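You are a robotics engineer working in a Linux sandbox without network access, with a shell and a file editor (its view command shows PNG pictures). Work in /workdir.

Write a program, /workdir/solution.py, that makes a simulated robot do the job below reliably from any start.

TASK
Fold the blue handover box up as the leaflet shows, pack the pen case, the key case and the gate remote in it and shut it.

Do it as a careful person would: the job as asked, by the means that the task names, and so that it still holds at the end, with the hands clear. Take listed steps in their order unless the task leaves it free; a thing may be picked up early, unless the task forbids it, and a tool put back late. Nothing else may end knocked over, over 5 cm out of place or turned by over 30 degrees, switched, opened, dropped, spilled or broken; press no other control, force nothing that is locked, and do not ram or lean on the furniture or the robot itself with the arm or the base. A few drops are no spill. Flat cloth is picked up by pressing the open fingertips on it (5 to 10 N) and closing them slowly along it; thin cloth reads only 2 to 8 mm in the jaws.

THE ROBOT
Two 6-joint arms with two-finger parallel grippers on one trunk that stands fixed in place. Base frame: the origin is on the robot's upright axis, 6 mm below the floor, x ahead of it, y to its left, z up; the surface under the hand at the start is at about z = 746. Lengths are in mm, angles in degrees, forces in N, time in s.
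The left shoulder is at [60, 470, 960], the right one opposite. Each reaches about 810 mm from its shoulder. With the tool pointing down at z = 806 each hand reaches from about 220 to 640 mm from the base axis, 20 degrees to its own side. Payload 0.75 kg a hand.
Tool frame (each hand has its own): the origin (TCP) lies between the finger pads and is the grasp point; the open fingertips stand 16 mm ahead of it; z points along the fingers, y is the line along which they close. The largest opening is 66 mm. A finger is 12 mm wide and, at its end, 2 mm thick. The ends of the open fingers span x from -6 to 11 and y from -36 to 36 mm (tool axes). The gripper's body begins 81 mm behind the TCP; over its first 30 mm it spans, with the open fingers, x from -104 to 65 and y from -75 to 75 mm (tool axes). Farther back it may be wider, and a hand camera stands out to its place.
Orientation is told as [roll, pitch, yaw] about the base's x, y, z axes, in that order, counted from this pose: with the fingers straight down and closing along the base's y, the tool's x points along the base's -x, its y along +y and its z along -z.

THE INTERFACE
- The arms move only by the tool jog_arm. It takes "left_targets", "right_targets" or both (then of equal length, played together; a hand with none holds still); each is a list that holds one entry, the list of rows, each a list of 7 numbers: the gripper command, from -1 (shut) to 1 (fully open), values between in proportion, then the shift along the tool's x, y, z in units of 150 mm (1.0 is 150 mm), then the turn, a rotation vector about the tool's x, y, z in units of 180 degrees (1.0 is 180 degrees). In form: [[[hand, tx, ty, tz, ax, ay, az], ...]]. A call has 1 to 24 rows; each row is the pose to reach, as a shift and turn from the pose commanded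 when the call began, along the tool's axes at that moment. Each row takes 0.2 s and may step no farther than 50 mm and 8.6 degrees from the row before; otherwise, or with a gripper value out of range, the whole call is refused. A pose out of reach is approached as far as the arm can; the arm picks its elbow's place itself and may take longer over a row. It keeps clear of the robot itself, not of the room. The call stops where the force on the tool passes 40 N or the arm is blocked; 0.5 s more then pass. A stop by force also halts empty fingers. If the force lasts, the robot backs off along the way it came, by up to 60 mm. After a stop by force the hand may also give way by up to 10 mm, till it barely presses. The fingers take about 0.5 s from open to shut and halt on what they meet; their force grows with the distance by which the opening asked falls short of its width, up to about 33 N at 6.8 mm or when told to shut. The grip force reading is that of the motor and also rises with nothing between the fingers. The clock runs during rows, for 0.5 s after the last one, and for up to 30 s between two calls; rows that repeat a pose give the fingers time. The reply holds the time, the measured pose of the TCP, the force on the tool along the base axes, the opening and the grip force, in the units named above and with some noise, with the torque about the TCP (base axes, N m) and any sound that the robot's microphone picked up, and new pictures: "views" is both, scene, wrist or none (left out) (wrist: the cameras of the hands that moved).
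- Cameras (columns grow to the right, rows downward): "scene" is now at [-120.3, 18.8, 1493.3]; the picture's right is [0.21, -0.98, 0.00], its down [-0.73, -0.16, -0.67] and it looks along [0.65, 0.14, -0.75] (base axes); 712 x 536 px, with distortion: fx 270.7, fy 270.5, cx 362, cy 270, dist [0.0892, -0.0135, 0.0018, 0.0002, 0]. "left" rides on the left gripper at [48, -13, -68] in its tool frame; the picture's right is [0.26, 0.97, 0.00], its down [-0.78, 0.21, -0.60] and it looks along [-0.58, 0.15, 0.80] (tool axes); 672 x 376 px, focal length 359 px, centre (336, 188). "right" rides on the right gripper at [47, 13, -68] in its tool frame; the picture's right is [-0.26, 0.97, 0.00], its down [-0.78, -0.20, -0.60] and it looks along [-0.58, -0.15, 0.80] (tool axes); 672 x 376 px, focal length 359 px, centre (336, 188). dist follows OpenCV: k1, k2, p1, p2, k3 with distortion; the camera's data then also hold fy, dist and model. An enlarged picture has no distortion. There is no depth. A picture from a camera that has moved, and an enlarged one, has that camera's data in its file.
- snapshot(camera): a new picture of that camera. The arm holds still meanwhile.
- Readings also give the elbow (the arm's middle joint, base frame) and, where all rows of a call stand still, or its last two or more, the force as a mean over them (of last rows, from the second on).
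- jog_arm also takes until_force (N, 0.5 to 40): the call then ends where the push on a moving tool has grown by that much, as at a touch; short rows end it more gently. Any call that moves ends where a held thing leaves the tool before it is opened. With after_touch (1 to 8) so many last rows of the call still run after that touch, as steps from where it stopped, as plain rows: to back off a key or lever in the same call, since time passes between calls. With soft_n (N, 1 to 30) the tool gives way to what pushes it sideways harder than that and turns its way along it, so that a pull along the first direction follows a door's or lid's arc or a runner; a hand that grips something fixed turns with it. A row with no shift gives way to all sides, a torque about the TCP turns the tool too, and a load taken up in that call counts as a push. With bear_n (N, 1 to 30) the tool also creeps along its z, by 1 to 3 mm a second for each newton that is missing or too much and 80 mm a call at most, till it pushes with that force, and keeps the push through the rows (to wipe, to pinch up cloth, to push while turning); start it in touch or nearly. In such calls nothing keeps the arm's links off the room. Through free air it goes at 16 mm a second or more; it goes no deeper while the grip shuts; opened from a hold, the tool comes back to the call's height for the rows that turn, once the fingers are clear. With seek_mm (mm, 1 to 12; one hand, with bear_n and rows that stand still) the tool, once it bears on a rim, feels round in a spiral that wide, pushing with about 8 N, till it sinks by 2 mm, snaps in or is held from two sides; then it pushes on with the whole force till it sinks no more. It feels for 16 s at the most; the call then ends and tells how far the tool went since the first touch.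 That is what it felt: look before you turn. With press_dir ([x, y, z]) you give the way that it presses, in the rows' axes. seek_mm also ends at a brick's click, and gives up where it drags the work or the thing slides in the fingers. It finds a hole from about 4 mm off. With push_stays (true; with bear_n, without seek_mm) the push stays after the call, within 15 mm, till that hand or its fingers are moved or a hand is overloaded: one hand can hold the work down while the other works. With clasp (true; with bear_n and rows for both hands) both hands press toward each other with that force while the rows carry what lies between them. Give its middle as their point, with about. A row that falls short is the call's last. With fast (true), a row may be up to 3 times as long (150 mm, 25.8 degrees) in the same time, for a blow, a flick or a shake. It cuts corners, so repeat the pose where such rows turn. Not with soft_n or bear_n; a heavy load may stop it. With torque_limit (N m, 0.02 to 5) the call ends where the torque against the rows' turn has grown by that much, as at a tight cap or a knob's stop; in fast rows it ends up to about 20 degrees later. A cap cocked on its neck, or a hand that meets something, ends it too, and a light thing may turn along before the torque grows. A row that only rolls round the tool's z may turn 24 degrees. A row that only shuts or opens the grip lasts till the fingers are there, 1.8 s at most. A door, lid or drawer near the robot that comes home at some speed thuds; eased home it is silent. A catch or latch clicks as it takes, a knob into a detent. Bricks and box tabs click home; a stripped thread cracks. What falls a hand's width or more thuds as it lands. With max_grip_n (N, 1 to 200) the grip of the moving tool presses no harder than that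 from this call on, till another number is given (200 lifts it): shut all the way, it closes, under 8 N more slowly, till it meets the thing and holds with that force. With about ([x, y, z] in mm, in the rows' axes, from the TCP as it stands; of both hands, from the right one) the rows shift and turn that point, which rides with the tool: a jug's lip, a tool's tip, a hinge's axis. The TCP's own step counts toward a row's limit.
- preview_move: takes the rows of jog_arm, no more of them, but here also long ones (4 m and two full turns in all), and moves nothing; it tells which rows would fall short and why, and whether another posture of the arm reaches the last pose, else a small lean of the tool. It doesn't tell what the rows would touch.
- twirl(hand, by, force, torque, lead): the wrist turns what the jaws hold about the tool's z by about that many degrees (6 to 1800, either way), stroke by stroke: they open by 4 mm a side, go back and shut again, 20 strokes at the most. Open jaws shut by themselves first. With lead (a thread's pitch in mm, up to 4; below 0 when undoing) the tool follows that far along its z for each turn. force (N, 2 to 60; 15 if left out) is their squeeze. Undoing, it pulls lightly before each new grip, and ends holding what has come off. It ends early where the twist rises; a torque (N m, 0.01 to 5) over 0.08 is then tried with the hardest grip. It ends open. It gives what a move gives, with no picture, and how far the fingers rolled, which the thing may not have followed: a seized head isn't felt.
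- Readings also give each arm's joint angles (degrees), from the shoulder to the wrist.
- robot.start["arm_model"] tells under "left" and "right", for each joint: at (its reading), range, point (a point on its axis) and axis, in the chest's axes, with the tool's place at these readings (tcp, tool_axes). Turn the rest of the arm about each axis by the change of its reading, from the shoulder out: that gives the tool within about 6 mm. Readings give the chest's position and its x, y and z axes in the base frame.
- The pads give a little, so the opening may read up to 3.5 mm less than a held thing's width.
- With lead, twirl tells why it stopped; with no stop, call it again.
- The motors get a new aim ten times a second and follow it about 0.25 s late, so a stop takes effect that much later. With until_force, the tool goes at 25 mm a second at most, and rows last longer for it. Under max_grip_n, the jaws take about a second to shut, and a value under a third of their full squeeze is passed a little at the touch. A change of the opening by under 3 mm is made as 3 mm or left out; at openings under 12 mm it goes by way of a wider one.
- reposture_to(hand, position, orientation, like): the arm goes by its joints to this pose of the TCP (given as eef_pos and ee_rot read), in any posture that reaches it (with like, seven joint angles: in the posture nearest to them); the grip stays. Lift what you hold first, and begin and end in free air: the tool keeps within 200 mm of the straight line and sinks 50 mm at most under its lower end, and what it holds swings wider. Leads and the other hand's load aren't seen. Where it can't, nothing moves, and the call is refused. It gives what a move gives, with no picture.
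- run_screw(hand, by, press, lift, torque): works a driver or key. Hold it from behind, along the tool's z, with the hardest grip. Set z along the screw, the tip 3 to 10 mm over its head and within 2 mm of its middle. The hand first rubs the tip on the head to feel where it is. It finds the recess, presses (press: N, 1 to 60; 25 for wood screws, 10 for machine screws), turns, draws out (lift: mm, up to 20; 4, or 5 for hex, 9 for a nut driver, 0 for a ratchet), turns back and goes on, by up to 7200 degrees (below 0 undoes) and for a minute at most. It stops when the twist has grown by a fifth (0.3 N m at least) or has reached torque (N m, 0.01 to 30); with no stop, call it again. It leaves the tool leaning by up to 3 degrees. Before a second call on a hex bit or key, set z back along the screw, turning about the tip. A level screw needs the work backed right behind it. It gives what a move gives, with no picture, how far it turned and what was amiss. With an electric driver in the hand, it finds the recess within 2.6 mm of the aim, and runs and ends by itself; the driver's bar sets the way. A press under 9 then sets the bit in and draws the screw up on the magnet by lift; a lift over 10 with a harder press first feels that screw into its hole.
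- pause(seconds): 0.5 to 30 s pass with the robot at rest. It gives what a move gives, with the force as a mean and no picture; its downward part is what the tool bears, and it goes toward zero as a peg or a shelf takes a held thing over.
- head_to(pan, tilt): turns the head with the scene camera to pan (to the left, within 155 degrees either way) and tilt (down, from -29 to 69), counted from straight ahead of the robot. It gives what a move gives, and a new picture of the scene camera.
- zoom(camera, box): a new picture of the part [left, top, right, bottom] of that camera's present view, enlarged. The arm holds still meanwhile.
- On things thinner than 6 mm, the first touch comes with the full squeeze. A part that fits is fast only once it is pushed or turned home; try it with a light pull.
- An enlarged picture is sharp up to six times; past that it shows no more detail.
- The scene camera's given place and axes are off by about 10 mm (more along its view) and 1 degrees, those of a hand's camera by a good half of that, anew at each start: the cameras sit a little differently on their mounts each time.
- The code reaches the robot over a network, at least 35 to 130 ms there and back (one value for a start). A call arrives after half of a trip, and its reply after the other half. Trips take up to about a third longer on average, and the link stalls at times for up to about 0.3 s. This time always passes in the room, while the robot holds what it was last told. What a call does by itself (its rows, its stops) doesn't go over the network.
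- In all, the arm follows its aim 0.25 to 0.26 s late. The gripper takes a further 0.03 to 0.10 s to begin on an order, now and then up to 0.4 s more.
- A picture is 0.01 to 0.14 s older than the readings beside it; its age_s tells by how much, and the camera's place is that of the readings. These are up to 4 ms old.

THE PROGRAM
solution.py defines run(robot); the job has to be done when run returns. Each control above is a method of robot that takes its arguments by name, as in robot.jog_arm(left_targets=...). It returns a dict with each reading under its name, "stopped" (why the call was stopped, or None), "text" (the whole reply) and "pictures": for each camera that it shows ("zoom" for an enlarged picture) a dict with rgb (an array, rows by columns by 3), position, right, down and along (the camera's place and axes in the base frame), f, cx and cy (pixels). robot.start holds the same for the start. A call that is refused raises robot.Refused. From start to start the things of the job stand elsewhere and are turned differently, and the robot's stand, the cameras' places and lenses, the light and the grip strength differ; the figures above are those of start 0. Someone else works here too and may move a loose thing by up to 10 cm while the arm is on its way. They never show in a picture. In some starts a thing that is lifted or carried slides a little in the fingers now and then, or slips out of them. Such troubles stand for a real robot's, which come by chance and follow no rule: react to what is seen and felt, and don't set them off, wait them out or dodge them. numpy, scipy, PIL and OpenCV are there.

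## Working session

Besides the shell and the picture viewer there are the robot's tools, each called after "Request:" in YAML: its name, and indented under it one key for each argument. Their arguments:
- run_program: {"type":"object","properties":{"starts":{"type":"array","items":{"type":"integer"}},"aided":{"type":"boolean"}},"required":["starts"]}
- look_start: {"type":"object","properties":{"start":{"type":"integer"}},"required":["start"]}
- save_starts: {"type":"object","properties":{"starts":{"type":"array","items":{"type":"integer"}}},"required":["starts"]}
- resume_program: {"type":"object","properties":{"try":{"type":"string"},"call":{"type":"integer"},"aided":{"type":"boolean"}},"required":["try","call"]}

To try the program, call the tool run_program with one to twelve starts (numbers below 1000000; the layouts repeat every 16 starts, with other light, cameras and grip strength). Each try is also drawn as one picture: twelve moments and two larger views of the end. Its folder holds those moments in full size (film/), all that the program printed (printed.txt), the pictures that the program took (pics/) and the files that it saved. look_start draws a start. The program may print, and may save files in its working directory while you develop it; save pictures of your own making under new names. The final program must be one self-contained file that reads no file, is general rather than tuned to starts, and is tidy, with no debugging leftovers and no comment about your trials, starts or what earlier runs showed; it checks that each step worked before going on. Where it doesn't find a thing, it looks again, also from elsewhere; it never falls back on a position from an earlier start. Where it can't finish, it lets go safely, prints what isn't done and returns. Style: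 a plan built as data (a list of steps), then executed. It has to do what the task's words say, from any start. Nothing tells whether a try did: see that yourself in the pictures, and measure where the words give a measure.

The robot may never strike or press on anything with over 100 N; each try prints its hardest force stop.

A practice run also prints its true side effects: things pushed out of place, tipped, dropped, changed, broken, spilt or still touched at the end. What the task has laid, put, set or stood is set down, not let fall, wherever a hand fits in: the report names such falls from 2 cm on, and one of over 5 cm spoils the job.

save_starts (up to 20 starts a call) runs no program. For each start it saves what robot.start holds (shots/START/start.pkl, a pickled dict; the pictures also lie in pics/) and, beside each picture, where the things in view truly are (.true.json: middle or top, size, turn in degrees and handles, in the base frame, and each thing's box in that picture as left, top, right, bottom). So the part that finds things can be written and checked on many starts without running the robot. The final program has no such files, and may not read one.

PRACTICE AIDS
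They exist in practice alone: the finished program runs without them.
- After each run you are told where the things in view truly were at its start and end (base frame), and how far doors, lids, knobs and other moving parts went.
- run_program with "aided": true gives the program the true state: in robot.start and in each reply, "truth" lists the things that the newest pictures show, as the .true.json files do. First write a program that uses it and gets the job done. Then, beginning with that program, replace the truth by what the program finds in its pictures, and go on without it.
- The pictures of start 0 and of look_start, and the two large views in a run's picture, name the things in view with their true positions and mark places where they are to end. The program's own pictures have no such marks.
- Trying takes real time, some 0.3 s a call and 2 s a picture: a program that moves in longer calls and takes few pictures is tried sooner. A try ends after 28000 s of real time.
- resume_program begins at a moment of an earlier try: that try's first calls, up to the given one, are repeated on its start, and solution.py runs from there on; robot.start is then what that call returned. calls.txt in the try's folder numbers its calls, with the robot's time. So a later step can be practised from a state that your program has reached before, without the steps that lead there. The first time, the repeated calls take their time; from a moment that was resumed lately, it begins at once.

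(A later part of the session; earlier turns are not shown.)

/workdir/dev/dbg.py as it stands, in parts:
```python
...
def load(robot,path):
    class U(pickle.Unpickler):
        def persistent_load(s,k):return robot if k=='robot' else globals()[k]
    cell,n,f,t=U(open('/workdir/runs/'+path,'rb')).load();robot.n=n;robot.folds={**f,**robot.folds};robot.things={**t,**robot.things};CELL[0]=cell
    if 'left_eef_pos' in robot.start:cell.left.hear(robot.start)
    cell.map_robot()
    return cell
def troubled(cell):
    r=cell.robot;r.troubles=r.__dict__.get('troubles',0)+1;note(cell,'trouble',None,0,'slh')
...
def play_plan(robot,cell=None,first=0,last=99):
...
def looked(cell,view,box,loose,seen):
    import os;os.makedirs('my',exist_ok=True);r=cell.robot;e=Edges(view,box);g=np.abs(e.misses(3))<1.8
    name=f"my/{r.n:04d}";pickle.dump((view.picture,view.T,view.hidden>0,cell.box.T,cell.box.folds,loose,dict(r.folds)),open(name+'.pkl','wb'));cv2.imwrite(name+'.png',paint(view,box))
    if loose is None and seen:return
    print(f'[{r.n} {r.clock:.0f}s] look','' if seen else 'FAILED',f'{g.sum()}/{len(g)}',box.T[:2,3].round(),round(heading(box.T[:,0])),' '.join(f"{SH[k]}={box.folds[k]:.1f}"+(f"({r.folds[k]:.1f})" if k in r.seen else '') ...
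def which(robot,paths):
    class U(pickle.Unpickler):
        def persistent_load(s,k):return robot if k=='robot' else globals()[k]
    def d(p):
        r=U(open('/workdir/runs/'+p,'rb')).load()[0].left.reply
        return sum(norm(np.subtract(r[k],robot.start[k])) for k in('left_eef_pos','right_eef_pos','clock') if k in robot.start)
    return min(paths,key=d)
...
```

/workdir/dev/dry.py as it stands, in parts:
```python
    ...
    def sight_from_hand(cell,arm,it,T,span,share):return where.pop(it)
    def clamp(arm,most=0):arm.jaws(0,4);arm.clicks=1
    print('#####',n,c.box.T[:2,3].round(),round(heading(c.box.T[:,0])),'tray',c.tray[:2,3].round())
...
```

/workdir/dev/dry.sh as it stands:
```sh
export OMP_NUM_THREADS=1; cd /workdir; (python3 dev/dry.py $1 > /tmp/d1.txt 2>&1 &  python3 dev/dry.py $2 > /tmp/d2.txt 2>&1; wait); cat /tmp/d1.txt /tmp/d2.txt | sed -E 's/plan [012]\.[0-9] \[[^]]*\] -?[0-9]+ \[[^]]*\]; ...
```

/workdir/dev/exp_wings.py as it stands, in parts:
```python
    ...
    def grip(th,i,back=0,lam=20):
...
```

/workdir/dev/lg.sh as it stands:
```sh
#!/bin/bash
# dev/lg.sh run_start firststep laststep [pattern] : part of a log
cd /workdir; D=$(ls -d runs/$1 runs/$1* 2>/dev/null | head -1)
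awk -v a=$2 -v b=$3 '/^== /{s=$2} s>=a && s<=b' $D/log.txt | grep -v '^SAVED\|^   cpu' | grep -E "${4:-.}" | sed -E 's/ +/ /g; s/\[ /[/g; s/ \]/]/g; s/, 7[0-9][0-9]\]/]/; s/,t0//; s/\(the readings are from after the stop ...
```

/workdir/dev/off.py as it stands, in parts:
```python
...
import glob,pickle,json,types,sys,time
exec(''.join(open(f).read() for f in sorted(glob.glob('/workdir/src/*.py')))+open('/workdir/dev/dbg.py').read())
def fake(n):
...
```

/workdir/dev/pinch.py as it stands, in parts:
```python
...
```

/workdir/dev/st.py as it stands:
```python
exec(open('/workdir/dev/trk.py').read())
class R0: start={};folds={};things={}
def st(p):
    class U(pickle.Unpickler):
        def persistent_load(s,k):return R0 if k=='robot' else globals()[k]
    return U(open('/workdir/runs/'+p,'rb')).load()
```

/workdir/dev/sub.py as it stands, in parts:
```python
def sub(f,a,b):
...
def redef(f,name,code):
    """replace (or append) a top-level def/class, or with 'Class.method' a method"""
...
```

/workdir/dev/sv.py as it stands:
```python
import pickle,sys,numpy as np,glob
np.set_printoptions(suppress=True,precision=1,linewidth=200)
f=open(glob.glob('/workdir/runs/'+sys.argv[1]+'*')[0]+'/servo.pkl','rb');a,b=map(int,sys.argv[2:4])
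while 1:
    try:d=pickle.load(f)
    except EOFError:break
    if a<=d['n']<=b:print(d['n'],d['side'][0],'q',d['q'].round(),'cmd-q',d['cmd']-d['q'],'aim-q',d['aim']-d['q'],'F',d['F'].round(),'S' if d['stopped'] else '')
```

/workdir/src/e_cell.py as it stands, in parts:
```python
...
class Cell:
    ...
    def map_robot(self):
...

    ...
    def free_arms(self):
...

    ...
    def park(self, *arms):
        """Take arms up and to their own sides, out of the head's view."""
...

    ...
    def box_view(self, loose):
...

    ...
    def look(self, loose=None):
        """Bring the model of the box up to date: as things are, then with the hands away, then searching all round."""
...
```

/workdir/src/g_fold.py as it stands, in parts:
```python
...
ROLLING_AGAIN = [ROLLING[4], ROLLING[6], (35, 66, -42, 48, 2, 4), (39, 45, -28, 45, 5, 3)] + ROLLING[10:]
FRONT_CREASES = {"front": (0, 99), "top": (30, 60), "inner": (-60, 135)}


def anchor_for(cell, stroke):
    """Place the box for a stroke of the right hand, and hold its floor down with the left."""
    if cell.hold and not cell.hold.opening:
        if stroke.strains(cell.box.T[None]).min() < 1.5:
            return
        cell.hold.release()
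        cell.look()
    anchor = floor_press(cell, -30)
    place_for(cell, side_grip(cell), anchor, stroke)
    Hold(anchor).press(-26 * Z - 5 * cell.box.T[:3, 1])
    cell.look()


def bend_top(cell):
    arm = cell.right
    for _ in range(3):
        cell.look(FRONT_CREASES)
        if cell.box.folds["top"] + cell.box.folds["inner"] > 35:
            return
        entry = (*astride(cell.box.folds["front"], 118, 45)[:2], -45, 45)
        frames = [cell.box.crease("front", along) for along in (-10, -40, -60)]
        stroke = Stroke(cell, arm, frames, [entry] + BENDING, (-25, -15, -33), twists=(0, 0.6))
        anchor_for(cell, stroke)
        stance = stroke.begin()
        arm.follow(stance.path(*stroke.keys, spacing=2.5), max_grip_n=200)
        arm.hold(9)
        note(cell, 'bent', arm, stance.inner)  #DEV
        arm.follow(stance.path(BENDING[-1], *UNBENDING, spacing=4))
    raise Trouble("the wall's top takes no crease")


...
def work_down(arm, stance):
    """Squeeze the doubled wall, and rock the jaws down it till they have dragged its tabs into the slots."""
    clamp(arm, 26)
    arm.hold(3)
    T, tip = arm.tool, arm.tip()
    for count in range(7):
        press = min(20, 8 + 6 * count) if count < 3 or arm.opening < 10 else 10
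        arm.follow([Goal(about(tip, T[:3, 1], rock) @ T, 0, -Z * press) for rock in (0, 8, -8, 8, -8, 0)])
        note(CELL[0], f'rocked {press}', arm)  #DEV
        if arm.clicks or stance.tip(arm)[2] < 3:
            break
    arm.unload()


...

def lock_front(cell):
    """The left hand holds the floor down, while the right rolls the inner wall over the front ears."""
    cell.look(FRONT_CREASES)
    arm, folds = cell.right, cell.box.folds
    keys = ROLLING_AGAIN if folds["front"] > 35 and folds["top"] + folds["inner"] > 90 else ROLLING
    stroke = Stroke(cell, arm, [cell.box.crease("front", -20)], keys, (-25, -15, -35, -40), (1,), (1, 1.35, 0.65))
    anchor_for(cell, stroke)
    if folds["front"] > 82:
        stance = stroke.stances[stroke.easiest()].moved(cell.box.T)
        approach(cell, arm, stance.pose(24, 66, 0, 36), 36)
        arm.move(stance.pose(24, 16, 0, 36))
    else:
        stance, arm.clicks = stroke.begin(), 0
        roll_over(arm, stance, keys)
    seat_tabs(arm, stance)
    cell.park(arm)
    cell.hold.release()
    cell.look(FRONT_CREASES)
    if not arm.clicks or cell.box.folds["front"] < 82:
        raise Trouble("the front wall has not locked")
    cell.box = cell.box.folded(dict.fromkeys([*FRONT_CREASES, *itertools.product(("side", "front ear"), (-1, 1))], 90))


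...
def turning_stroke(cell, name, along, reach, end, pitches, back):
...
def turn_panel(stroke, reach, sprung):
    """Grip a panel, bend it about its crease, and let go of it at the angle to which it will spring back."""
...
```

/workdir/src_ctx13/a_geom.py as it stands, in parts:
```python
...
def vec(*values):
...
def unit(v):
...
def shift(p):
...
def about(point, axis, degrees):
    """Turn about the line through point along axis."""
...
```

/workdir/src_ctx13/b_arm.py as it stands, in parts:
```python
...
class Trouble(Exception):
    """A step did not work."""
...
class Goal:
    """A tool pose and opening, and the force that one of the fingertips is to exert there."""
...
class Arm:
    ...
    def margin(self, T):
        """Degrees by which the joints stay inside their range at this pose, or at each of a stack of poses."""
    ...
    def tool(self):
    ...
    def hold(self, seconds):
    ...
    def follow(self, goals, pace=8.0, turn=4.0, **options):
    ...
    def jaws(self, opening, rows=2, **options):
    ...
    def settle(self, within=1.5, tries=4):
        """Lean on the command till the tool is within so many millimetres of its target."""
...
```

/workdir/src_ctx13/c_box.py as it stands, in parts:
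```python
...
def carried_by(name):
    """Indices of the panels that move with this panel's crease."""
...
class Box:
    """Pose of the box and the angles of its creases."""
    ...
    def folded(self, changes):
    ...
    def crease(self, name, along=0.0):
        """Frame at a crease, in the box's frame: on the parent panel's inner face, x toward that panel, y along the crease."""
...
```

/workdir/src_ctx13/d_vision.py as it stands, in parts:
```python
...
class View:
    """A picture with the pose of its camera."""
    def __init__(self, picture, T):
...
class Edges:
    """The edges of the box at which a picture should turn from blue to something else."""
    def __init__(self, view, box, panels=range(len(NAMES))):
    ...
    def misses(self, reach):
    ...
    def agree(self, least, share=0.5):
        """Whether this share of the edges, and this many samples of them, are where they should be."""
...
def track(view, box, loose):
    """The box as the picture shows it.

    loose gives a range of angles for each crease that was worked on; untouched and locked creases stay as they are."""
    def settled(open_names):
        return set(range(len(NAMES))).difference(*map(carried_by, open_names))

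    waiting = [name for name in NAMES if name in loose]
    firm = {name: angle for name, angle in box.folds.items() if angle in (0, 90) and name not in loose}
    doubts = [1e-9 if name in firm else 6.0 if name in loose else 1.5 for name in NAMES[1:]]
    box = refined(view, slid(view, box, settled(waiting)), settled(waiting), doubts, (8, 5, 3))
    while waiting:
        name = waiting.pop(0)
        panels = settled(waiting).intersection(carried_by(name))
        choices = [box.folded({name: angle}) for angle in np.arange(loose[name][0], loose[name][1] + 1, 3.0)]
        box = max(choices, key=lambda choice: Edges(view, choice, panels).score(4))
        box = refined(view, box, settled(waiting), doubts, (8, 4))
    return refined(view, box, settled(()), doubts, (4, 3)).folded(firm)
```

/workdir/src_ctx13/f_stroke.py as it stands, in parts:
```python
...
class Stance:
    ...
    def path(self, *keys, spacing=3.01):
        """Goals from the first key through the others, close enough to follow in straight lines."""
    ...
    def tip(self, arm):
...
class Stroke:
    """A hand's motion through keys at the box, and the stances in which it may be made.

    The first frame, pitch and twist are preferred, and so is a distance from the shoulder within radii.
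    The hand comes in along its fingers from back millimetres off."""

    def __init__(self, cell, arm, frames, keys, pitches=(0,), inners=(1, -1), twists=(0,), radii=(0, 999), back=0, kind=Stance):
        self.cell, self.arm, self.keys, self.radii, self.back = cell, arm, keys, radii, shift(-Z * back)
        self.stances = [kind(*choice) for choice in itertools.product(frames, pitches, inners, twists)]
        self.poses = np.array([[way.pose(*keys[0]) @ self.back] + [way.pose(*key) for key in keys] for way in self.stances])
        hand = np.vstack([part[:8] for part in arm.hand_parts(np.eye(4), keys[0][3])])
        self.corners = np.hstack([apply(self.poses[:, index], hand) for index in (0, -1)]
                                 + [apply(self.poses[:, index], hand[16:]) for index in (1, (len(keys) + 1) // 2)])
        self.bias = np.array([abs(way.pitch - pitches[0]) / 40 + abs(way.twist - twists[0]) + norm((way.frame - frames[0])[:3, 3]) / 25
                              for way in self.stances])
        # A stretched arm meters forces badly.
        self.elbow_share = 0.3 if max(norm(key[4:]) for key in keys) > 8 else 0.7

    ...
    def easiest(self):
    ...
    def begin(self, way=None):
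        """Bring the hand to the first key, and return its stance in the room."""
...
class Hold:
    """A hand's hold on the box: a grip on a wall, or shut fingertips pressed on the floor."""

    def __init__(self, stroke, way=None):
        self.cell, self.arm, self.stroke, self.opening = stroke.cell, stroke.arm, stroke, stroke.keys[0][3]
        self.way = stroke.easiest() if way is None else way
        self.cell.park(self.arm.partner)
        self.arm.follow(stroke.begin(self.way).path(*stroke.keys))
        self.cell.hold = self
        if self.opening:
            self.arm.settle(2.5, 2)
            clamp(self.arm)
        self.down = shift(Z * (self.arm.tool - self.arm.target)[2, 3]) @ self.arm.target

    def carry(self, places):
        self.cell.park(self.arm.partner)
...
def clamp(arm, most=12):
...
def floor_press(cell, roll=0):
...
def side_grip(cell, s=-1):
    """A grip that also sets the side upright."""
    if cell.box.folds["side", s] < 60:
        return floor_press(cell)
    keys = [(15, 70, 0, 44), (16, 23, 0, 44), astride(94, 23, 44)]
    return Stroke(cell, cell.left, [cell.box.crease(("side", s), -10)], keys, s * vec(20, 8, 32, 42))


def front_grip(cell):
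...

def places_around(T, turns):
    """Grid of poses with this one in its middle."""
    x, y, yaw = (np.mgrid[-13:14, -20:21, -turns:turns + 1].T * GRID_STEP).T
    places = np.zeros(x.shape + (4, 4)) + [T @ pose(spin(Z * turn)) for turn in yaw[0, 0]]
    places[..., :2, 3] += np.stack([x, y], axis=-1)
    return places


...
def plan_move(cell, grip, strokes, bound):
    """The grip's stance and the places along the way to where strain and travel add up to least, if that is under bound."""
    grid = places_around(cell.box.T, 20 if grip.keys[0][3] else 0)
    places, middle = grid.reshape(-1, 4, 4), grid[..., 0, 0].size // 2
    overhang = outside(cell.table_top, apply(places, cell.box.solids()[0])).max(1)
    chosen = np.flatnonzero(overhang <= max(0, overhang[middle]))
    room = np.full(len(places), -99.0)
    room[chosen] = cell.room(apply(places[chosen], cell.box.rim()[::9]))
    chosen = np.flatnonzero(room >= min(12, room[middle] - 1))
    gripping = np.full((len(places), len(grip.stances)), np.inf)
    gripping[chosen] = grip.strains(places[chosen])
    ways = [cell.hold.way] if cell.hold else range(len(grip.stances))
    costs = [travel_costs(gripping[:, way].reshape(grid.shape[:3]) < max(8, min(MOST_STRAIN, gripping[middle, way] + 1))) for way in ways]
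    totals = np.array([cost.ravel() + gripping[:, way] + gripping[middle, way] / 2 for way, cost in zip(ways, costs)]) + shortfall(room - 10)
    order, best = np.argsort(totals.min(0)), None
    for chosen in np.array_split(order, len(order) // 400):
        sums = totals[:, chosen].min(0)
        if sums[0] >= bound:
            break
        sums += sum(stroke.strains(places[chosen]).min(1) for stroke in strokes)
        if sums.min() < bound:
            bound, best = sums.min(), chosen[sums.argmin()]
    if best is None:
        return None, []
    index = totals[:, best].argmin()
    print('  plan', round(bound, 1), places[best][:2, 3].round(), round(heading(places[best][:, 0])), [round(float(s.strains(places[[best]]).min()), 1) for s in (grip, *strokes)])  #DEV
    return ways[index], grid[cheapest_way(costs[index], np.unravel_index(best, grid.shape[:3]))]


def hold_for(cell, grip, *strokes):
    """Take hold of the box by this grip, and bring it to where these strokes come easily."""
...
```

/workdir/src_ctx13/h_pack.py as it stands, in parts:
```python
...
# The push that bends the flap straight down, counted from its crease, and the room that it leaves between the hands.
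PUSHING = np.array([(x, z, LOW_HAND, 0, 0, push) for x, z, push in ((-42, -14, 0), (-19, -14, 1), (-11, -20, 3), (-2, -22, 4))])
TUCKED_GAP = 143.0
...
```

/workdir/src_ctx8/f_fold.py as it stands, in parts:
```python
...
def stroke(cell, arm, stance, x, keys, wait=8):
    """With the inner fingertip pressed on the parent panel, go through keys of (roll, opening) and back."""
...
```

```bash
cd /workdir && bash dev/ed.sh <<'E'
redef('f_stroke.py','Hold.__init__','''    def __init__(self, stroke, way=None):
        self.cell, self.arm, self.stroke = stroke.cell, stroke.arm, stroke
        self.gripping = not any(stroke.keys[-1][4:])
        self.way = stroke.easiest() if way is None else way
        self.cell.park(self.arm.partner)
        self.arm.follow(stroke.begin(self.way).path(*stroke.keys))
        self.cell.hold = self
        if self.gripping:
            self.arm.settle(2.5, 2)
            clamp(self.arm)
        self.down = shift(Z * (self.arm.tool - self.arm.target)[2, 3]) @ self.arm.target
''')
sub('f_stroke.py','''        if self.opening:
            goals = [Goal(shift(Z * 4) @ T @ grip, 0) for T in places] + [Goal(self.down, 0)]
        else:
            goals = [Goal(T @ grip, 0, 2 * unit((T - last)[:3, 3]) - 10 * Z) for last, T in zip(places, places[1:])]
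''','''        if self.gripping:
            goals = [Goal(shift(Z * 4) @ T @ grip, 0) for T in places] + [Goal(self.down, 0)]
        else:
            goals = [Goal(T @ grip, self.arm.grip, 3.5 * unit((T - last)[:3, 3]) - 16 * Z) for last, T in zip(places, places[1:])]
''')
sub('f_stroke.py','''        if self.opening:
            self.arm.jaws(self.opening, 3)''','''        if self.gripping:
            self.arm.jaws(self.stroke.keys[0][3], 3)''')
sub('f_stroke.py','a grip on a wall, or shut fingertips pressed on the floor','a grip on a wall, or fingertips pressed on the floor')
redef('f_stroke.py','floor_press','''def floor_press(cell, roll, opening):
    keys = [(44 + opening / 2, z, roll, opening, press) for z, press in ((8, 0), (2, 0), (0, 0), (0, 10))]
    return Stroke(cell, cell.left, [cell.box.crease("back", 5)], keys, (0, -15, 15))
''')
sub('f_stroke.py','return floor_press(cell)','return floor_press(cell, 0, 30)')
sub('f_stroke.py','''def places_around(T, turns):''','''def places_around(T):''')
sub('f_stroke.py','-turns:turns + 1]','-20:21]')
sub('f_stroke.py','places_around(cell.box.T, 20 if grip.keys[0][3] else 0)','places_around(cell.box.T)')
sub('g_fold.py','not cell.hold.opening','not cell.hold.gripping')
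sub('g_fold.py','floor_press(cell, -30)','floor_press(cell, -30, 0)')
sub('d_vision.py','''for angle in np.arange(loose[name][0], loose[name][1] + 1, 3.0)]''','''for angle in (*range(loose[name][0], loose[name][1] + 1, 3), box.folds[name])]''')
sub('g_fold.py','''"inner": (-60, 135)}
''','''"inner": (-60, 135)}
LOCKED = dict.fromkeys([*FRONT_CREASES, *itertools.product(("side", "front ear"), (-1, 1))], 90)
''')
sub('g_fold.py','''def lock_front(cell):''','''def front_is_locked(cell):
    """Whether the tabs were heard to click, and the wall is seen to stand by itself."""
    if not cell.right.clicks:
        return False
    cell.park(*cell.free_arms())
    view = cell.box_view({})
    box = track(view, cell.box.folded(LOCKED), {})
    locked = Edges(view, box).agree(110) and Edges(view, box, carried_by("front")).agree(25)
    looked(cell, view, box, FRONT_CREASES, locked)  #DEV
    if locked:
        cell.box = box
    return locked


def lock_front(cell):''')
sub('g_fold.py','''over the front ears."""
    cell.look(FRONT_CREASES)''','''over the front ears."""
    if front_is_locked(cell):
        return
    cell.look(FRONT_CREASES)''')
sub('g_fold.py','''    cell.look(FRONT_CREASES)
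    if not arm.clicks or cell.box.folds["front"] < 82:
        raise Trouble("the front wall has not locked")
    cell.box = cell.box.folded(dict.fromkeys([*FRONT_CREASES, *itertools.product(("side", "front ear"), (-1, 1))], 90))
''','''    if not front_is_locked(cell):
        raise Trouble("the front wall has not locked")
''')
E
cat > /tmp/b.py <<'E'
exec(open('/workdir/dev/st.py').read())
import re
for D in sorted(glob.glob('runs/092_*')+glob.glob('runs/088_*')):
    txt=open(D+'/log.txt').read()
    if '== 15' not in txt:continue
    part=txt.split('== 15')[1].split('== 16')[0];out=[]
    for n in re.findall(r'\[(\d+) \d+s\] look',part)[:6]:
        pic,T,hid,BT,folds,loose,tf=pickle.load(open(f'{D}/my/{int(n):04d}.pkl','rb'))
        v=View(pic,T);v.hidden=hid.astype(np.float32);b=track(v,Box(BT,folds).folded(LOCKED),{});e=Edges(v,b,carried_by('front'));e2=Edges(v,b)
        out.append(f"F{tf.get('front',0):.0f}:{(np.abs(e.misses(3))<1.8).sum()}/{len(e.points)},{(np.abs(e2.misses(3))<1.8).sum()}/{len(e2.points)}")
    print(D[5:],*out)
E
python3 /tmp/b.py; dev/lg.sh 092_start6 15 15 | grep -v 'rolled' | cut -c1-150
```

```text
088_start10 F10:9/73,202/418 F89:64/73,364/444
088_start14 F9:12/72,280/486 F90:65/72,440/513
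088_start2 F9:6/68,200/389 F89:64/68,339/406
088_start5 F9:25/70,138/312 F9:14/70,156/338 F9:19/60,167/277 F9:21/73,200/385 F89:63/73,327/409
088_start6 F9:0/72,191/401 F9:0/72,210/429 F9:0/62,261/445 F9:8/97,210/434 F51:5/96,246/472 F51:4/96,338/572
088_start7 F10:0/73,192/402 F90:63/73,336/422
088_start8 F9:20/72,232/420 F89:64/72,379/451
092_start0 F9:12/72,248/453 F89:64/72,404/477
092_start1 F9:20/72,241/430 F9:20/72,276/470 F9:14/55,334/480 F10:22/72,293/490 F89:64/72,512/536
092_start11 F9:5/72,211/406 F89:64/72,363/424
092_start12 F10:6/72,202/411 F89:63/72,386/434
092_start13 F10:14/72,253/459 F89:64/72,461/494
092_start2 F9:17/72,224/408 F90:63/72,362/430
092_start3 F9:7/72,184/397 F89:64/72,333/409
092_start4 F8:5/72,203/405 F89:63/72,349/430 F89:64/72,448/542 F89:64/72,448/542 F89:64/72,445/541 F89:64/72,448/542
092_start5 F9:24/96,188/409 F89:63/96,330/434 F89:63/96,452/565
092_start6 F9:0/72,198/402 F9:0/72,218/427 F9:0/42,266/448 F10:0/72,214/414 F90:65/72,454/546 F90:33/60,385/447
== 15 roll the inner wall over into its slots
[433] look 414/554 [416. 173.] 37 L=75.7(85.7) F=4.8(9.0) T=42.8(40.9) I=19.1(17.0)
[437] look 433/577 [416. 172.] 37 L=75.8(85.6)
 plan 4.9 [401. 172.] 27 [0.3, 0.4, 3.7]
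 stroke left -8.0 1 0 0.3
[443] clamp tip [-92.3 -14. 23.4] F [-0.2 4. 1.6] w 1.9 32.5 L=91.5
[448] look 378/540 [403. 173.] 28 L=75.8(85.8)
 stroke left -15 -1 0 0.4
[455] look 438/580 [412. 176.] 27 L=76.0(85.7)
 stroke right -40 1 0.65 8.3
 TXT 473 stopped in row 4 (right hand): the held thing left the tool
[476] clamp tip [-23.1 -73.6 9.9] F [-4.3 -3.4 0.8] w 8.2 33.2 
[478] rocked 8 tip [-24.5 -72.8 7.8] F [-3.3 -6.5 7.3] w 8.2 33.5 
[479] rocked 14 tip [-26.7 -72.4 5.3] F [2.9 -3.1 8.2] w 8.2 33.3 T=73.6 I=106.7
 TXT 480 right hand out of reach, approached as far as the arm can: row 3 (row 3: joint 2 at its end (1 is at the shoulder); short by 2.0 mm and 3.0 d
While trying to roll the inner wall over into its slots: the right arm was stopped
[481] trouble tip [-8.7 36.3 2.9] F [1.1 -3.4 21.5] w 0.0 23.3 
[493] look 380/597 [408. 180.] 27 F=92.2 T=60.6 I=-59.7
 plan 1.3 [393. 135.] 17 [0.0, 0.0, 0.3]
 stroke left -8.0 1 0 0.3
[501] clamp tip [-91.8 -14.9 23.] F [-0.3 3.4 2.3] w 1.9 33.3 L=91.5 I=105.3
[506] look 313/485 [397. 135.] 19 L=77.8(91.5) RF=81.8(89.6) T=59.5(73.5) I=-60.6(105.3)
 stroke left -15 -1 0 0.4
 TXT 515 stopped in row 2 (left hand): the force on the tool passed its limit at 42 N 
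While trying to roll the inner wall over into its slots: the left arm was stopped
[516] trouble tip [-0.3 30.4 13.1] F [-0. 0.9 2.] w 0.0 0.1 L=88.7 R=91.5
[522] look 405/595 [400. 136.] 19 RB=81.9(82.4) F=92.2 T=30.2 I=-29.4
 stroke left 0 -1 0 0.2
[528] look 262/447 [400. 136.] 19 L=79.6(88.7) RF=81.7(89.6) T=30.3(73.6) I=-29.3(105.3)
[539] clamp tip [-13.4 -73.6 23.7] F [-2.9 -2.6 2.1] w 8.4 33.0 RB=82.4 T=74.5
[541] rocked 8 tip [-15.5 -74. 22.4] F [-1. -2.5 6.] w 8.4 33.2 
[542] rocked 14 tip [-16.9 -73.9 19.3] F [1.8 -0.6 8.7] w 8.4 33.3 
[543] rocked 20 tip [-19.6 -74.1 15.3] F [0.7 -1.5 15.8] w 8.4 32.7 T=76.1 I=104.2
[544] rocked 20 tip [-21.4 -74.1 11.8] F [2.5 -0.3 13.3] w 8.4 32.7 T=77.6 I=102.8
[545] rocked 20 tip [-23.7 -74.7 8.4] F [-0.5 -2. 12.5] w 8.4 32.5 T=78.6 I=101.8
[546] rocked 20 tip [-25.9 -75. 5.6] F [2.4 0.1 9.9] w 8.2 32.9 
[547] rocked 20 tip [-27.3 -75. 4.1] F [-3. -3.5 12.9] w 8.2 33.6 
[552] clamp tip [-16.8 -75.2 23.7] F [3.9 5.2 -0.5] w 8.4 32.1 
[554] rocked 8 tip [-19.7 -76.1 21.9] F [-4.1 -5. 7.7] w 8.4 32.9 R=90.6
[555] rocked 14 tip [-20.7 -75.8 19.] F [-0.1 -0.9 11.4] w 8.4 33.2 
[556] rocked 20 tip [-23.7 -75.9 15.] F [0.8 -1.2 15.9] w 8.4 32.8 
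[557] rocked 20 tip [-25.1 -76.2 11.6] F [-0.8 -2.6 15.3] w 8.4 33.2 
[558] rocked 20 tip [-28. -76.7 8.5] F [1.4 1.2 12.5] w 8.4 33.1 
[559] rocked 20 tip [-29.2 -76.8 5.3] F [0.6 0.4 10.5] w 8.4 32.8 T=79.6
[560] rocked 20 tip [-30.7 -76.6 4.] F [-0.3 -1.3 10.4] w 8.4 33.1 
[565] clamp tip [-13. -77.4 23.5] F [1.7 1.3 -0.4] w 8.4 33.0 
[567] rocked 8 tip [-15.7 -77.5 22.1] F [-0. -1.6 6.4] w 8.4 33.1 T=77.8
[568] rocked 14 tip [-16.8 -77.4 19.1] F [0.8 -1.3 9.8] w 8.4 33.5 
[569] rocked 20 tip [-18.8 -77.2 15.1] F [-0.3 -1.8 16.4] w 8.4 32.6 
[570] rocked 20 tip [-21.8 -77.6 11.8] F [1.2 -0.1 14.7] w 8.4 32.4 
[571] rocked 20 tip [-22.6 -77.7 8.1] F [-1.7 -2.5 14.3] w 8.4 33.1 T=78.7
[572] rocked 20 tip [-25.2 -77.9 5.7] F [2.9 1.4 9.2] w 8.4 33.5 
[573] rocked 20 tip [-26.9 -78. 4.] F [0. -0.2 10.4] w 8.2 33.0 
[576] opened tip [-27. -79.2 4.1] F [-0.3 -1.4 2.] w 26.4 0.0 I=100.8
 TXT 583 heard: click, click
[584] top tip [-20.5 -71.8 49.8] F [7.5 4.5 20.7] w 0.0 23.7 R=89.6 T=86.4 I=92.7
[593] look 298/459 [391. 127.] 16 L=80.5(89.0) RF=81.6(89.6) F=86.6(89.4) T=29.6(86.5) I=90.9(92.7)
```

```bash
cd /workdir && timeout 570 bash dev/dry.sh "15 9 3 12" "13 1 6 10" 2>&1 | sed -E 's/stroke left -?8 -?1 0 0\.[0-9];? ?//g' | cut -c1-200
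```

```text
##### 15 [365. 248.] -17 tray [ 414. -101.]
4 raise_side 2s 
6 raise_side 0s 
Traceback (most recent call last):
  File "/workdir/dev/dry.py", line 46, in <module>
    try:step(c,*args);break
        ~~~~^^^^^^^^^
  File "<string>", line 1717, in lock_front
  File "<string>", line 1689, in front_is_locked
  File "<string>", line 993, in box_view
  File "<string>", line 946, in close_up
AttributeError: 'Fake' object has no attribute 'zoom'
##### 13 [391. 206.] -11 tray [ 399. -179.]
4 raise_side 2s 
6 raise_side 1s 
9 turn_ear_in 1s stroke left 0 -1 0 1.3
Traceback (most recent call last):
  File "/workdir/dev/dry.py", line 46, in <module>
    try:step(c,*args);break
        ~~~~^^^^^^^^^
  File "<string>", line 1717, in lock_front
  File "<string>", line 1689, in front_is_locked
  File "<string>", line 993, in box_view
  File "<string>", line 946, in close_up
AttributeError: 'Fake' object has no attribute 'zoom'
```

```bash
cd /workdir && grep -ho "out of reach.*" runs/0[789]*/log.txt | sed -E 's/[0-9.]+ mm and [0-9.]+/N/g' | sort | uniq | awk 'NR%3==0' | head -8 | cut -c1-250; for s in 0 1 2 3 5 11 12 13; do echo -n "# $s "; dev/lg.sh 092_start$s 15 15 'clamp.* w [0-9.]*[^.] |rocked|heard|top tip|stroke right' | sed -E 's/tip \[[^]]*\] F \[[^]]*\]//; s/\[[0-9]+\]//; s/TXT [0-9]+ heard://; s/rocked [0-9]+/r/; s/ w ([0-9.]+) [0-9.]+/\1/; s/ (I|L|R|[LR][FB]|F)[=~][-0-9.]+//g' | tr -d '\n' | sed -E 's/ +/ /g'; echo; done; dev/lg.sh 092_start6 8 14 'L=7[0-9]|==' | cut -c1-140; dev/lg.sh 092_start4 8 14 'L=7[0-9]' | cut -c1-140
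```

```text
out of reach, approached as far as the arm can: row 1 (row 1: the arm would meet the robot's body; short by N degrees)
out of reach, approached as far as the arm can: row 11 (row 11: the arm would meet the robot's body; short by N degrees)
out of reach, approached as far as the arm can: row 21 (row 21: joint 6 at its end (1 is at the shoulder); short by N degrees)
out of reach, approached as far as the arm can: row 3 (row 3: the arm would meet the robot's body; short by N degrees)
out of reach, approached as far as the arm can: row 8 (row 8: joint 6 at its end (1 is at the shoulder); short by N degrees)
# 0  stroke right -25 1 1 0.0 clamp 17.2 r 8.2 T=75.3 r 8.6 T=78.3 click, click r 8.6 T=80.2 top 0.0 T=87.1
# 1  clamp 2.2 stroke right -40 1 0.65 2.6 clamp 21.6 T=94.3 r 8.3 T=74.2 r 8.3 T=79.0 click, click r 8.6 T=80.5 top 0.0 T=89.1
# 2  stroke right -25 1 0.65 0.4 clamp 21.2 T=94.9 r 8.4 T=74.4 r 8.4 T=78.3 click, click r 8.4 T=80.2 top 0.0 T=93.4
# 3  stroke right -25 1 1 0.0 clamp 21.1 T=94.7 r 8.4 T=73.0 r 8.4 T=77.6 click, click r 8.4 T=80.2 top 0.0 T=85.7
# 5  stroke right -25 1 1 0.1 clamp 20.9 T=94.8 r 8.4 T=75.0 r 8.4 T=77.5 click, click r 8.4 T=80.3 top 0.0 T=88.6
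# 11  stroke right -25 1 1 0.2 clamp 21.9 T=94.5 r 12.0 T=70.4 r 8.4 T=72.8 r 8.4 T=78.4 r 8.6 T=79.7 click, click clamp 8.6 r 8.7 top 0.0 T=88.7
# 12  stroke right -25 1 1 0.0 clamp 21.2 T=95.4 r 9.9 T=69.6 r 8.4 T=76.0 r 8.4 T=80.2 click, click r 8.4 top 0.0 T=89.7
# 13  stroke right -25 1 1 0.0 clamp 19.8 T=95.5 r 12.8 T=73.4 r 8.3 T=74.7 r 8.3 T=78.1 click, click r 8.3 T=80.2 top 0.0 T=89.9
== 8 turn in the left back ear
[259] swept tip [-66.7 32.6 1.8] F [2.3 2.4 20.7] w 2.9 2.9 L=77.4 LB=147.4
[262] look 337/364 [417. 169.] 56 L=74.3(74.9) LB=87.4(87.8)
== 9 turn in the left front ear
[263] look 342/364 [417. 169.] 56 L=74.5(74.9) LF=-2.1(-2.9)
[276] look 217/290 [390. 196.] 65 L=74.3(85.5)
[297] swept tip [-72.4 -41.3 1.5] F [2.1 4.4 20.3] w 4.3 10.3 L=72.6 LF=143.7
[300] look 361/372 [380. 198.] 67 L=73.0(72.0) LF=85.8(85.2)
== 10 turn in the right front ear
== 11 turn in the right back ear
== 12 set the right side upright again
== 13 raise the front wall
[387] look 429/490 [411. 242.] -2 L=73.7(92.0)
[402] look 362/451 [407. 245.] -2 L=73.5(92.0) LF=86.9(88.8) F=35.2(33.3)
== 14 crease the front wall's top
[403] look 378/449 [408. 245.] -1 L=73.7(92.0) F=28.6(33.3) T=30.8(1.3) I=-22.1(1.4)
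[410] look 376/509 [409. 170.] 38 L=74.7(85.8) F=27.3(32.9) T=30.0(1.3) I=-22.6(1.3)
[419] look 418/558 [416. 174.] 38 L=74.9(85.7) F=26.4(32.8) T=30.4(1.3) I=-22.1(1.3)
[432] look 415/556 [416. 173.] 37 L=75.4(85.7) F=5.9(9.0) T=31.7(40.9) I=30.1(17.0)
[251] swept tip [-68.6 46.5 2.] F [1.1 2.4 19.9] w 4.0 3.7 L=77.1 LB=133.0
[254] look 214/294 [384. 86.] 57 L=77.5(76.3) LB=80.3(78.5)
[261] look 234/276 [385. 80.] 55 L=76.2(75.4) LB=87.6(86.1)
[262] look 232/273 [385. 80.] 55 L=76.2(75.4) LF=-7.2(-8.9)
[272] look 358/528 [386. 140.] 15 L=76.8(86.9)
```

```bash
cd /workdir && python3 dev/pinch.py '092*' | cut -c1-420 | head -30; dev/lg.sh 092_start11 26 26 | head -22 | cut -c1-150
```

```text
092_start0 
   L: (-2.1 x2 z2.2 w52.8 g16 OK) (0.2 x3 z2.1 w51.9 g16 OK) (0.3 x4 z2.1 w50.6 g16 OK) over 
   R: (-2.3 x2 z2.3 w50.7 g17 OK) (-2.5 x3 z2.1 w50.9 g16 OK) (0.4 x4 z2.0 w50.3 g16 OK) (-0.0 x4 z2.2 w38.7 g7 --) over
092_start1 
   L: (-1.9 x-0 z1.9 w52.7 g16 OK) (-0.1 x2 z1.9 w51.5 g16 OK) (0.0 x1 z2.0 w40.5 g7 --) over 
   R: (-2.5 x4 z2.2 w50.5 g15 --) (-2.6 x5 z2.4 w50.3 g12 --) (-2.7 x4 z2.9 w51.2 g6 OK) (-2.5 x3 z2.7 w50.4 g11 OK) (0.6 x4 z1.7 w50.3 g16 OK) (0.4 x3 z2.1 w39.6 g7 --) over
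092_start11 
   L: (-2.7 x2 z2.3 w52.2 g15 OK) (-2.4 x0 z2.4 w51.8 g14 OK) (-0.0 x6 z2.5 w48.0 g14 OK) over 
   R: (-2.5 x1 z2.7 w50.9 g9 OK) (-2.8 x2 z2.6 w51.1 g14 OK) (0.4 x4 z2.6 w51.6 g14 OK) (0.5 x2 z2.6 w45.4 g14 OK) over
092_start12 
   L: (-2.4 x4 z0.9 w50.4 g16 OK) (-2.7 x6 z0.7 w50.4 g16 OK) (0.4 x4 z0.8 w50.2 g16 STOP (0.6 x3 z0.6 w50.1 g17 OK) (0.2 x4 z1.0 w43.0 g16 --) over 
   R: (-2.2 x3 z0.4 w50.2 g17 --) (-2.6 x3 z1.1 w50.1 g14 --) (-2.7 x2 z1.2 w49.8 g14 OK) (-2.4 x4 z1.2 w50.5 g14 OK) (0.4 x6 z0.6 w50.1 g17 OK) (0.3 x2 z0.5 w45.9 g17 OK) over
092_start13 
   L: (-2.6 x2 z2.7 w50.4 g16 OK) (-2.3 x2 z2.7 w50.5 g17 OK) (0.4 x5 z2.5 w48.5 g16 OK) over 
   R: (-1.9 x4 z1.8 w51.5 g14 --) (-2.3 x5 z2.1 w51.9 g12 --) (-2.2 x5 z2.3 w52.3 g13 --) (-2.2 x5 z1.6 w52.0 g11 --) (-2.3 x4 z2.1 w52.1 g16 --) (-2.1 x3 z2.3 w52.0 g16 --) (-2.1 x4 z1.7 w52.3 g16 --) (-2.5 x4 z2.2 w52.1 g13 --) (-2.0 x4 z2.4 w52.4 g12 --) (-2.3 x4 z1.7 w52.1 g12 --) (-2.2 x4 z2.3 w51.9 g15 OK) (-2.3 x4 z2.2 w51.7 g14 OK) (0.7 x6 z2.0 w51.0 g16 OK) (0.8 x5 z2.1 w44.6 g16 STOP (1.0 x4 z2.0 w45.4 g16 
092_start15 
   L:
092_start2 
   L: (-2.3 x5 z3.2 w51.9 g16 OK) (0.3 x5 z3.0 w51.6 g15 OK) (0.1 x5 z2.9 w50.4 g17 STOP (0.6 x3 z2.8 w51.3 g15 OK) over 
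   R: (-2.7 x2 z2.6 w50.7 g16 OK) (-2.4 x2 z2.5 w50.6 g15 OK) (0.2 x4 z2.6 w49.9 g16 OK) (0.5 x4 z2.6 w44.9 g16 --) over
092_start3 
   L: (-2.3 x4 z2.2 w50.4 g16 --) (-2.2 x4 z2.8 w51.1 g12 --) (-2.4 x4 z2.9 w50.1 g13 --) (-2.5 x5 z2.1 w50.4 g12 --) (-2.2 x4 z2.8 w51.2 g14 --) (-2.7 x4 z2.7 w50.7 g15 --) (-2.6 x5 z1.9 w50.2 g15 OK) (-2.3 x5 z1.9 w49.5 g16 OK) (0.5 x5 z2.3 w49.2 g16 OK) (0.4 x4 z2.3 w42.8 g16 --) over 
   R: (-2.5 x2 z3.6 w50.5 g16 OK) (-2.6 x5 z3.5 w50.1 g16 OK) (0.1 x4 z3.6 w50.6 g16 OK) (0.3 x3 z3.3 w44.7 g15 --) over
092_start4 
   L: (-2.6 x0 z2.0 w52.8 g14 OK) (-2.2 x3 z1.9 w52.1 g16 OK) (0.3 x4 z1.8 w50.5 g16 OK) over 
   R: (-2.6 x3 z1.7 w50.0 g14 --) (-2.7 x4 z2.1 w51.0 g14 --) (-2.7 x2 z2.2 w51.3 g14 OK) (-2.4 x4 z2.3 w51.3 g14 OK) (0.1 x7 z1.7 w49.9 g14 OK) (0.2 x3 z1.7 w37.7 g7 --) over
092_start5 
   L: (-2.2 x2 z2.8 w52.6 g16 OK) (0.1 x6 z2.8 w50.7 g14 OK) (0.2 x6 z2.8 w49.5 g16 OK) over 
   R: (-2.5 x3 z2.2 w51.1 g16 --) (-2.3 x6 z2.4 w50.6 g13 OK) (-2.7 x0 z2.6 w50.3 g12 OK) (0.2 x5 z2.3 w49.0 g16 OK) (0.1 x5 z2.3 w36.7 g5 --) over
092_start6 
== 26 shut the lid
[684] look 603/689 [396. 18.] 25 B=33.3 lid=1.3(-0.4)
 stroke right 0 1 0 0.0
[688] steadied tip [0.5 -64.6 53.] F [4.3 5. 19.2] w 0.0 16.6 T=88.3
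 stroke left -10 -1 0 0.2
[699] raised tip [-2.9 28. 84.1] F [-1.4 4.3 2.4] w 65.0 0.1 LB=90.0 RB=90.0 T=93.8 I=85.3 B=90.5 lid=59.7
[701] settled tip [-4. 29. 78.2] F [-0.1 3.7 3.1] w 64.8 0.2 lid=64.3
[702] unloaded tip [3.8 -68.1 56.8] F [-2.1 -0.9 -2.3] w 0.0 17.2 flap=59.9
[703] lifted tip [2.3 -68.4 57.5] F [7. 1.1 -4.4] w 0.0 17.5 flap=58.0
[704] away tip [-4.3 29. 77.9] F [-1.2 2. 3.6] w 65.0 1.2 
[705] spanned tip [-4.9 28.4 74.] F [0.8 -0.5 4.3] w 65.0 0.6 lid=68.2
[706] ready 67.5 tip [-0.6 -100.5 91.9] F [0.1 -0.2 1.8] w 0.0 17.0 
[707] pushed 3.8 tip [4.9 -62.2 88.6] F [-4.3 -7.2 4.9] w 0.0 17.5 B=85.9 lid=77.3 flap=84.5
[708] pushed 4.2 tip [5.8 -61.1 88.] F [-6.1 -8. 5.2] w 0.0 17.2 flap=81.6
[709] pushed 4.2 tip [8.1 -60.3 87.9] F [-9.6 -10.8 5.9] w 0.0 17.0 
[710] pushed 4.1 tip [10. -59.9 87.8] F [-8.5 -12.7 5.9] w 0.0 17.4 
[711] pushed 4.1 tip [12. -59.5 87.8] F [-9.4 -13.6 6.7] w 0.0 17.6 
[714] lowered tip [18.7 -58.2 87.8] F [-11.6 -17.1 13.] w 0.0 17.3 
[716] lowered tip [20.1 -58.3 87.4] F [-14.8 -19.8 21.7] w 0.0 17.2 
 TXT 717 stopped in row 3 (right hand): the force on the tool passed its limit at 40 N 
While trying to shut the lid: the right arm was stopped
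[718] trouble tip [4.5 61.9 53.7] F [-0.6 1.1 1.4] w 65.9 0.0 lid=78.3 flap=68.3
```

```bash
cd /workdir && grep -ho "out of reach.*" runs/0*/log.txt | grep -vE "can: row [0-9]+ \(" | sort -u | head -4 | cut -c1-260; grep -h "out of reach" runs/092_start6/log.txt; python3 dev/sv.py 092_start6 479 481 | cut -c1-170 | head; for s in 0 2 3 5 6 11 12 13; do echo -n "# $s "; dev/lg.sh 092_start$s 26 26 'spanned|ready|pushed|lowered' | sed -E 's/tip \[[-0-9.]+ ([^]]*)\] F \[[^]]*\]/(\1)/; s/\[[0-9]+\]//; s/ w ([0-9.]+) [0-9.]+//; s/ (I|L|R|T|[LR][FBW]|F)[=~][-0-9.]+//g; s/spanned \([^)]*\)//; s/pushed/p/; s/lowered/l/;s/\.[0-9]//g' | tr -d '\n' | sed -E 's/ +/ /g' | tail -c 330; echo; done
```

```text
  TXT 480 right hand out of reach, approached as far as the arm can: row 3 (row 3: joint 2 at its end (1 is at the shoulder); short by 2.0 mm and 3.0 degrees)
479 r q [ 65.  65.  47. -35.  39.  57.] cmd-q [-0.1  0.7  0.6  1.4  0.8  0.4] aim-q [ 0.  -0.2 -0.1 -1.6 -0.1  0.5] F [ 4. -1.  8.] 
480 r q [ 64.  68.  39. -25.  45.  48.] cmd-q [ 1.1 -0.7  8.4 -6.8 -5.4  9.4] aim-q [  1.1  -2.8   7.3 -11.1  -6.6   9.5] F [ 1. -4. 18.] 
# 0  lid=66 ready 67 (-99 92.) p 2 (-59 88) B=85 lid=75 flap=87 p 1 (-58 89) l (-58. 78) lid=78 flap=100 l (-59. 69.) lid=81 flap=101 l (-60 59.) B=86 lid=85 flap=100
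# 2  lid=66 ready 67 (-97 94) p 2 (-60 89) B=85 lid=76 flap=85 p 2 (-59 91) flap=84 l (-58 88) lid=77 flap=81 l (-58 88) l (-70 68) B=90 lid=73 flap=85 B=88 ready 67 (-100 91) p 10 (-73 77.) B=89 lid=63 flap=86 p 0 (-63 76) B=90 lid=60 flap=102 l (-56 70) lid=62 flap=117 l (-54 62) lid=65 flap=123 l (-47 55) B=88 lid=74 flap=139
# 3  lid=64 ready 67 (-100 92) p -0 (-61 85) B=85 lid=74 flap=101 l (-59 76) lid=76 flap=110 l (-60 66) B=86 lid=80 flap=114 l (-62 57) B=87 lid=82 flap=112
# 5  lid=68 ready 67 (-100 92) p 2 (-59 91.) B=85 lid=75 flap=86 p 2 (-57 91) p 2 (-57 91) p 1 (-56 91) l (-56 82) lid=79 flap=93 l (-57 69) B=86 lid=82 flap=102 l (-57 56) lid=84 flap=106
# 6  lid=66 ready 67 (-102 92) p 0 (-61 85) B=85 lid=73 flap=97 l (-60. 79) lid=77 flap=102 l (-61. 68) lid=80 flap=103 l (-63 60) B=86 lid=84 flap=96
# 11  lid=68 ready 67 (-100 91) p 3 (-62 88) B=85 lid=77 flap=84 p 4 (-61 88.) flap=81 p 4 (-60 87) p 4 (-59 87) p 4 (-59 87) l (-58 87) l (-58 87) ready 65 (-99 97) p 0 (-63 91) B=87 lid=70 flap=103 l (-58 78) lid=72 flap=122 l (-57 68) B=89 flap=127 l (-55 57) B=90 lid=74 flap=130
# 12  lid=65 ready 68 (-101 90) p -0 (-59 85) B=85 lid=73 flap=100 l (-58 76) lid=76 flap=108 l (-59 68.) B=86 lid=79 flap=110 l (-60 59) lid=83
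# 13  lid=68 ready 67 (-101 91.) p 1 (-61. 87) B=85 lid=76 flap=86 l (-59 77) lid=79 flap=92 l (-60. 70) lid=82 l (-61 61) B=87 lid=87 flap=90
```

```bash
cd /workdir && bash dev/ed.sh <<'E'
sub('g_fold.py','''    T, tip = arm.tool, arm.tip()
    for count in range(7):''','''    rocking = [about(arm.tip(), arm.tool[:3, 1], rock) @ arm.tool for rock in (0, 8, -8, 8, -8, 0)]
    rocking = [T for T in rocking if arm.margin(T) >= min(1, arm.margin(rocking[0]))]
    for count in range(7):''')
sub('g_fold.py','''[Goal(about(tip, T[:3, 1], rock) @ T, 0, -Z * press) for rock in (0, 8, -8, 8, -8, 0)]''','''[Goal(T, 0, -Z * press) for T in rocking]''')
sub('f_stroke.py','''    The hand comes in along its fingers from back millimetres off."""
''','''    The hand comes in along its fingers from back millimetres off. As a grip, it leaves creases at the angles in sets."""
''')
sub('f_stroke.py','''radii=(0, 999), back=0, kind=Stance):
        self.cell, self.arm, self.keys, self.radii, self.back = cell, arm, keys, radii, shift(-Z * back)
''','''radii=(0, 999), back=0, kind=Stance, sets=()):
        self.cell, self.arm, self.keys, self.radii, self.back, self.sets = cell, arm, keys, radii, shift(-Z * back), dict(sets)
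''')
sub('f_stroke.py','''            clamp(self.arm)
''','''            clamp(self.arm)
            self.cell.box = self.cell.box.folded(stroke.sets)
''')
sub('f_stroke.py','''keys, s * vec(20, 8, 32, 42))''','''keys, s * vec(20, 8, 32, 42),
                  sets={("side", s): max(88, cell.box.folds["side", s])})''')
sub('h_pack.py','''((-42, -14, 0), (-19, -14, 1), (-11, -20, 3), (-2, -22, 4))])''','''((-40, -8, 0), (-22, -15, 1), (-16, -24, 2), (-9, -30, 3), (-2, -31, 4))])''')
E
sed -i 's/^    def clamp(arm,most=0):arm.jaws(0,4);arm.clicks=1/    def clamp(arm,most=0):arm.jaws(0,4);arm.clicks=most\n    def front_is_locked(cell):\n        if cell.right.clicks:cell.park(*cell.arms);cell.box=cell.box.folded(LOCKED);return True/' dev/dry.py
python3 - <<'E'
p='/workdir/dev/dbg.py';s=open(p).read()
s=s.replace("    cell.map_robot()\n","    cell.map_robot()\n    if cell.hold:cell.hold.gripping=not any(cell.hold.stroke.keys[-1][4:])\n")
open(p,'w').write(s)
E
bash dev/mk.sh <<'E'
def wing(cell,s,along,reach,end):
    name=("wing",s);cell.look({"back": (21, 66), "flap": (-27, 6), name: (-6, 111)})
    stroke = turning_stroke(cell, name, along, reach, end, (s * 72, s * 66, s * 77), 60)
    hold_for(cell, front_grip(cell), stroke);print('WING',s,along,reach,end)
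    turn_panel(stroke, reach, 94);cell.look({"back": (21, 66), "flap": (-27, 6), name: (-6, 111)})
@experiment
def run(robot):
    P={'092_start15':3,'092_start9':3,'092_start1':18,'092_start13':18,'092_start11':25,'092_start2':25}
    p=which(robot,[f'{k}/state_{v}.pkl' for k,v in P.items()]);k=p.split('/')[0];cell=load(robot,p)
    if P[k]==18:
        print('== 19');wing(cell,-1,*((250,27,162) if k=='092_start1' else (246,33,162)));wing(cell,1,*((246,33,162) if k=='092_start1' else (250,27,162)))
    else:play_plan(robot,cell,P[k]+1,5 if P[k]==3 else 26)
E
for s in 15 9 1 13 11 2; do echo -n "$s: "; grep -E "SAVED (3|18|25) " runs/092_start$s/log.txt | tr '\n' ' '; echo; done; (timeout 570 bash dev/dry.sh "15 9 3 12" "13 1 6 10" 2>&1 | sed -E 's/stroke left -?8 -?1 0 0\.[0-9];? ?//g' | grep -vE '^[0-9]+ [a-z_]+ [0-9]+s *$' | cut -c1-200)
```

```text
15: SAVED 3 at call 45 
9: SAVED 3 at call 48 
1: SAVED 3 at call 47 SAVED 18 at call 672 SAVED 25 at call 836 
13: SAVED 3 at call 47 SAVED 18 at call 681 SAVED 25 at call 839 
11: SAVED 3 at call 48 SAVED 18 at call 533 SAVED 25 at call 683 
2: SAVED 3 at call 47 SAVED 18 at call 489 SAVED 25 at call 621 
##### 15 [365. 248.] -17 tray [ 414. -101.]
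22 pack 3s plan 3.4 [380. 113.] 33 [0.0, 2.8]; transfer -27 -1 2.8 right 11
calls 381 clock 1098
##### 9 [386. 170.] 14 tray [ 388. -194.]
8 turn_ear_in 1s ROOM left 2 plate 18 sweep_ear; ROOM left 2 plate 18 turn_ear_in
10 turn_ear_in 0s stroke left 0 1 0 1.0
calls 385 clock 1124
##### 3 [361. 154.] 26 tray [ 375. -201.]
calls 370 clock 1070
##### 12 [333.  87.] 25 tray [ 529. -267.]
calls 381 clock 1091
##### 13 [391. 206.] -11 tray [ 399. -179.]
9 turn_ear_in 2s stroke left 0 -1 0 1.2
calls 393 clock 1115
##### 1 [517. 209.] -28 tray [324. -82.]
10 turn_ear_in 2s stroke left 0 1 0 1.4; stroke left 0 1 0 1.9
14 bend_top 3s plan 3.6 [487. 104.] 22 [0.0, 0.0, 2.4]; stroke right -25 1 0 2.4
15 lock_front 2s stroke right -40 1 0.65 1.7
22 pack 2s transfer -14 -1 5.3 left 20
23 pack 1s transfer 0 1 0.0 left 0
24 pack 1s transfer 0 -1 1.9 left 11
calls 412 clock 1168
##### 6 [448. 215.] 17 tray [405. -97.]
14 bend_top 3s plan 4.5 [403. 170.] 37 [0.2, 0.4, 2.9]; stroke right -33 1 0 2.9
15 lock_front 3s plan 4.2 [388. 155.] 17 [0.3, 0.0, 1.0]; stroke right -40 1 1 1.0
18 raise_back 1s stroke right -48 1 0 1.7
22 pack 2s transfer -27 -1 5.0 left 11
23 pack 1s transfer -14 1 0.4 left 0
24 pack 2s transfer -27 1 3.3 left 11
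calls 369 clock 1070
##### 10 [416. 190.] 50 tray [ 527. -136.]
22 pack 2s plan 16.9 [431.  40.] 20 [0.0, 16.2]; transfer -14 1 16.2 right 20
calls 355 clock 1037
```

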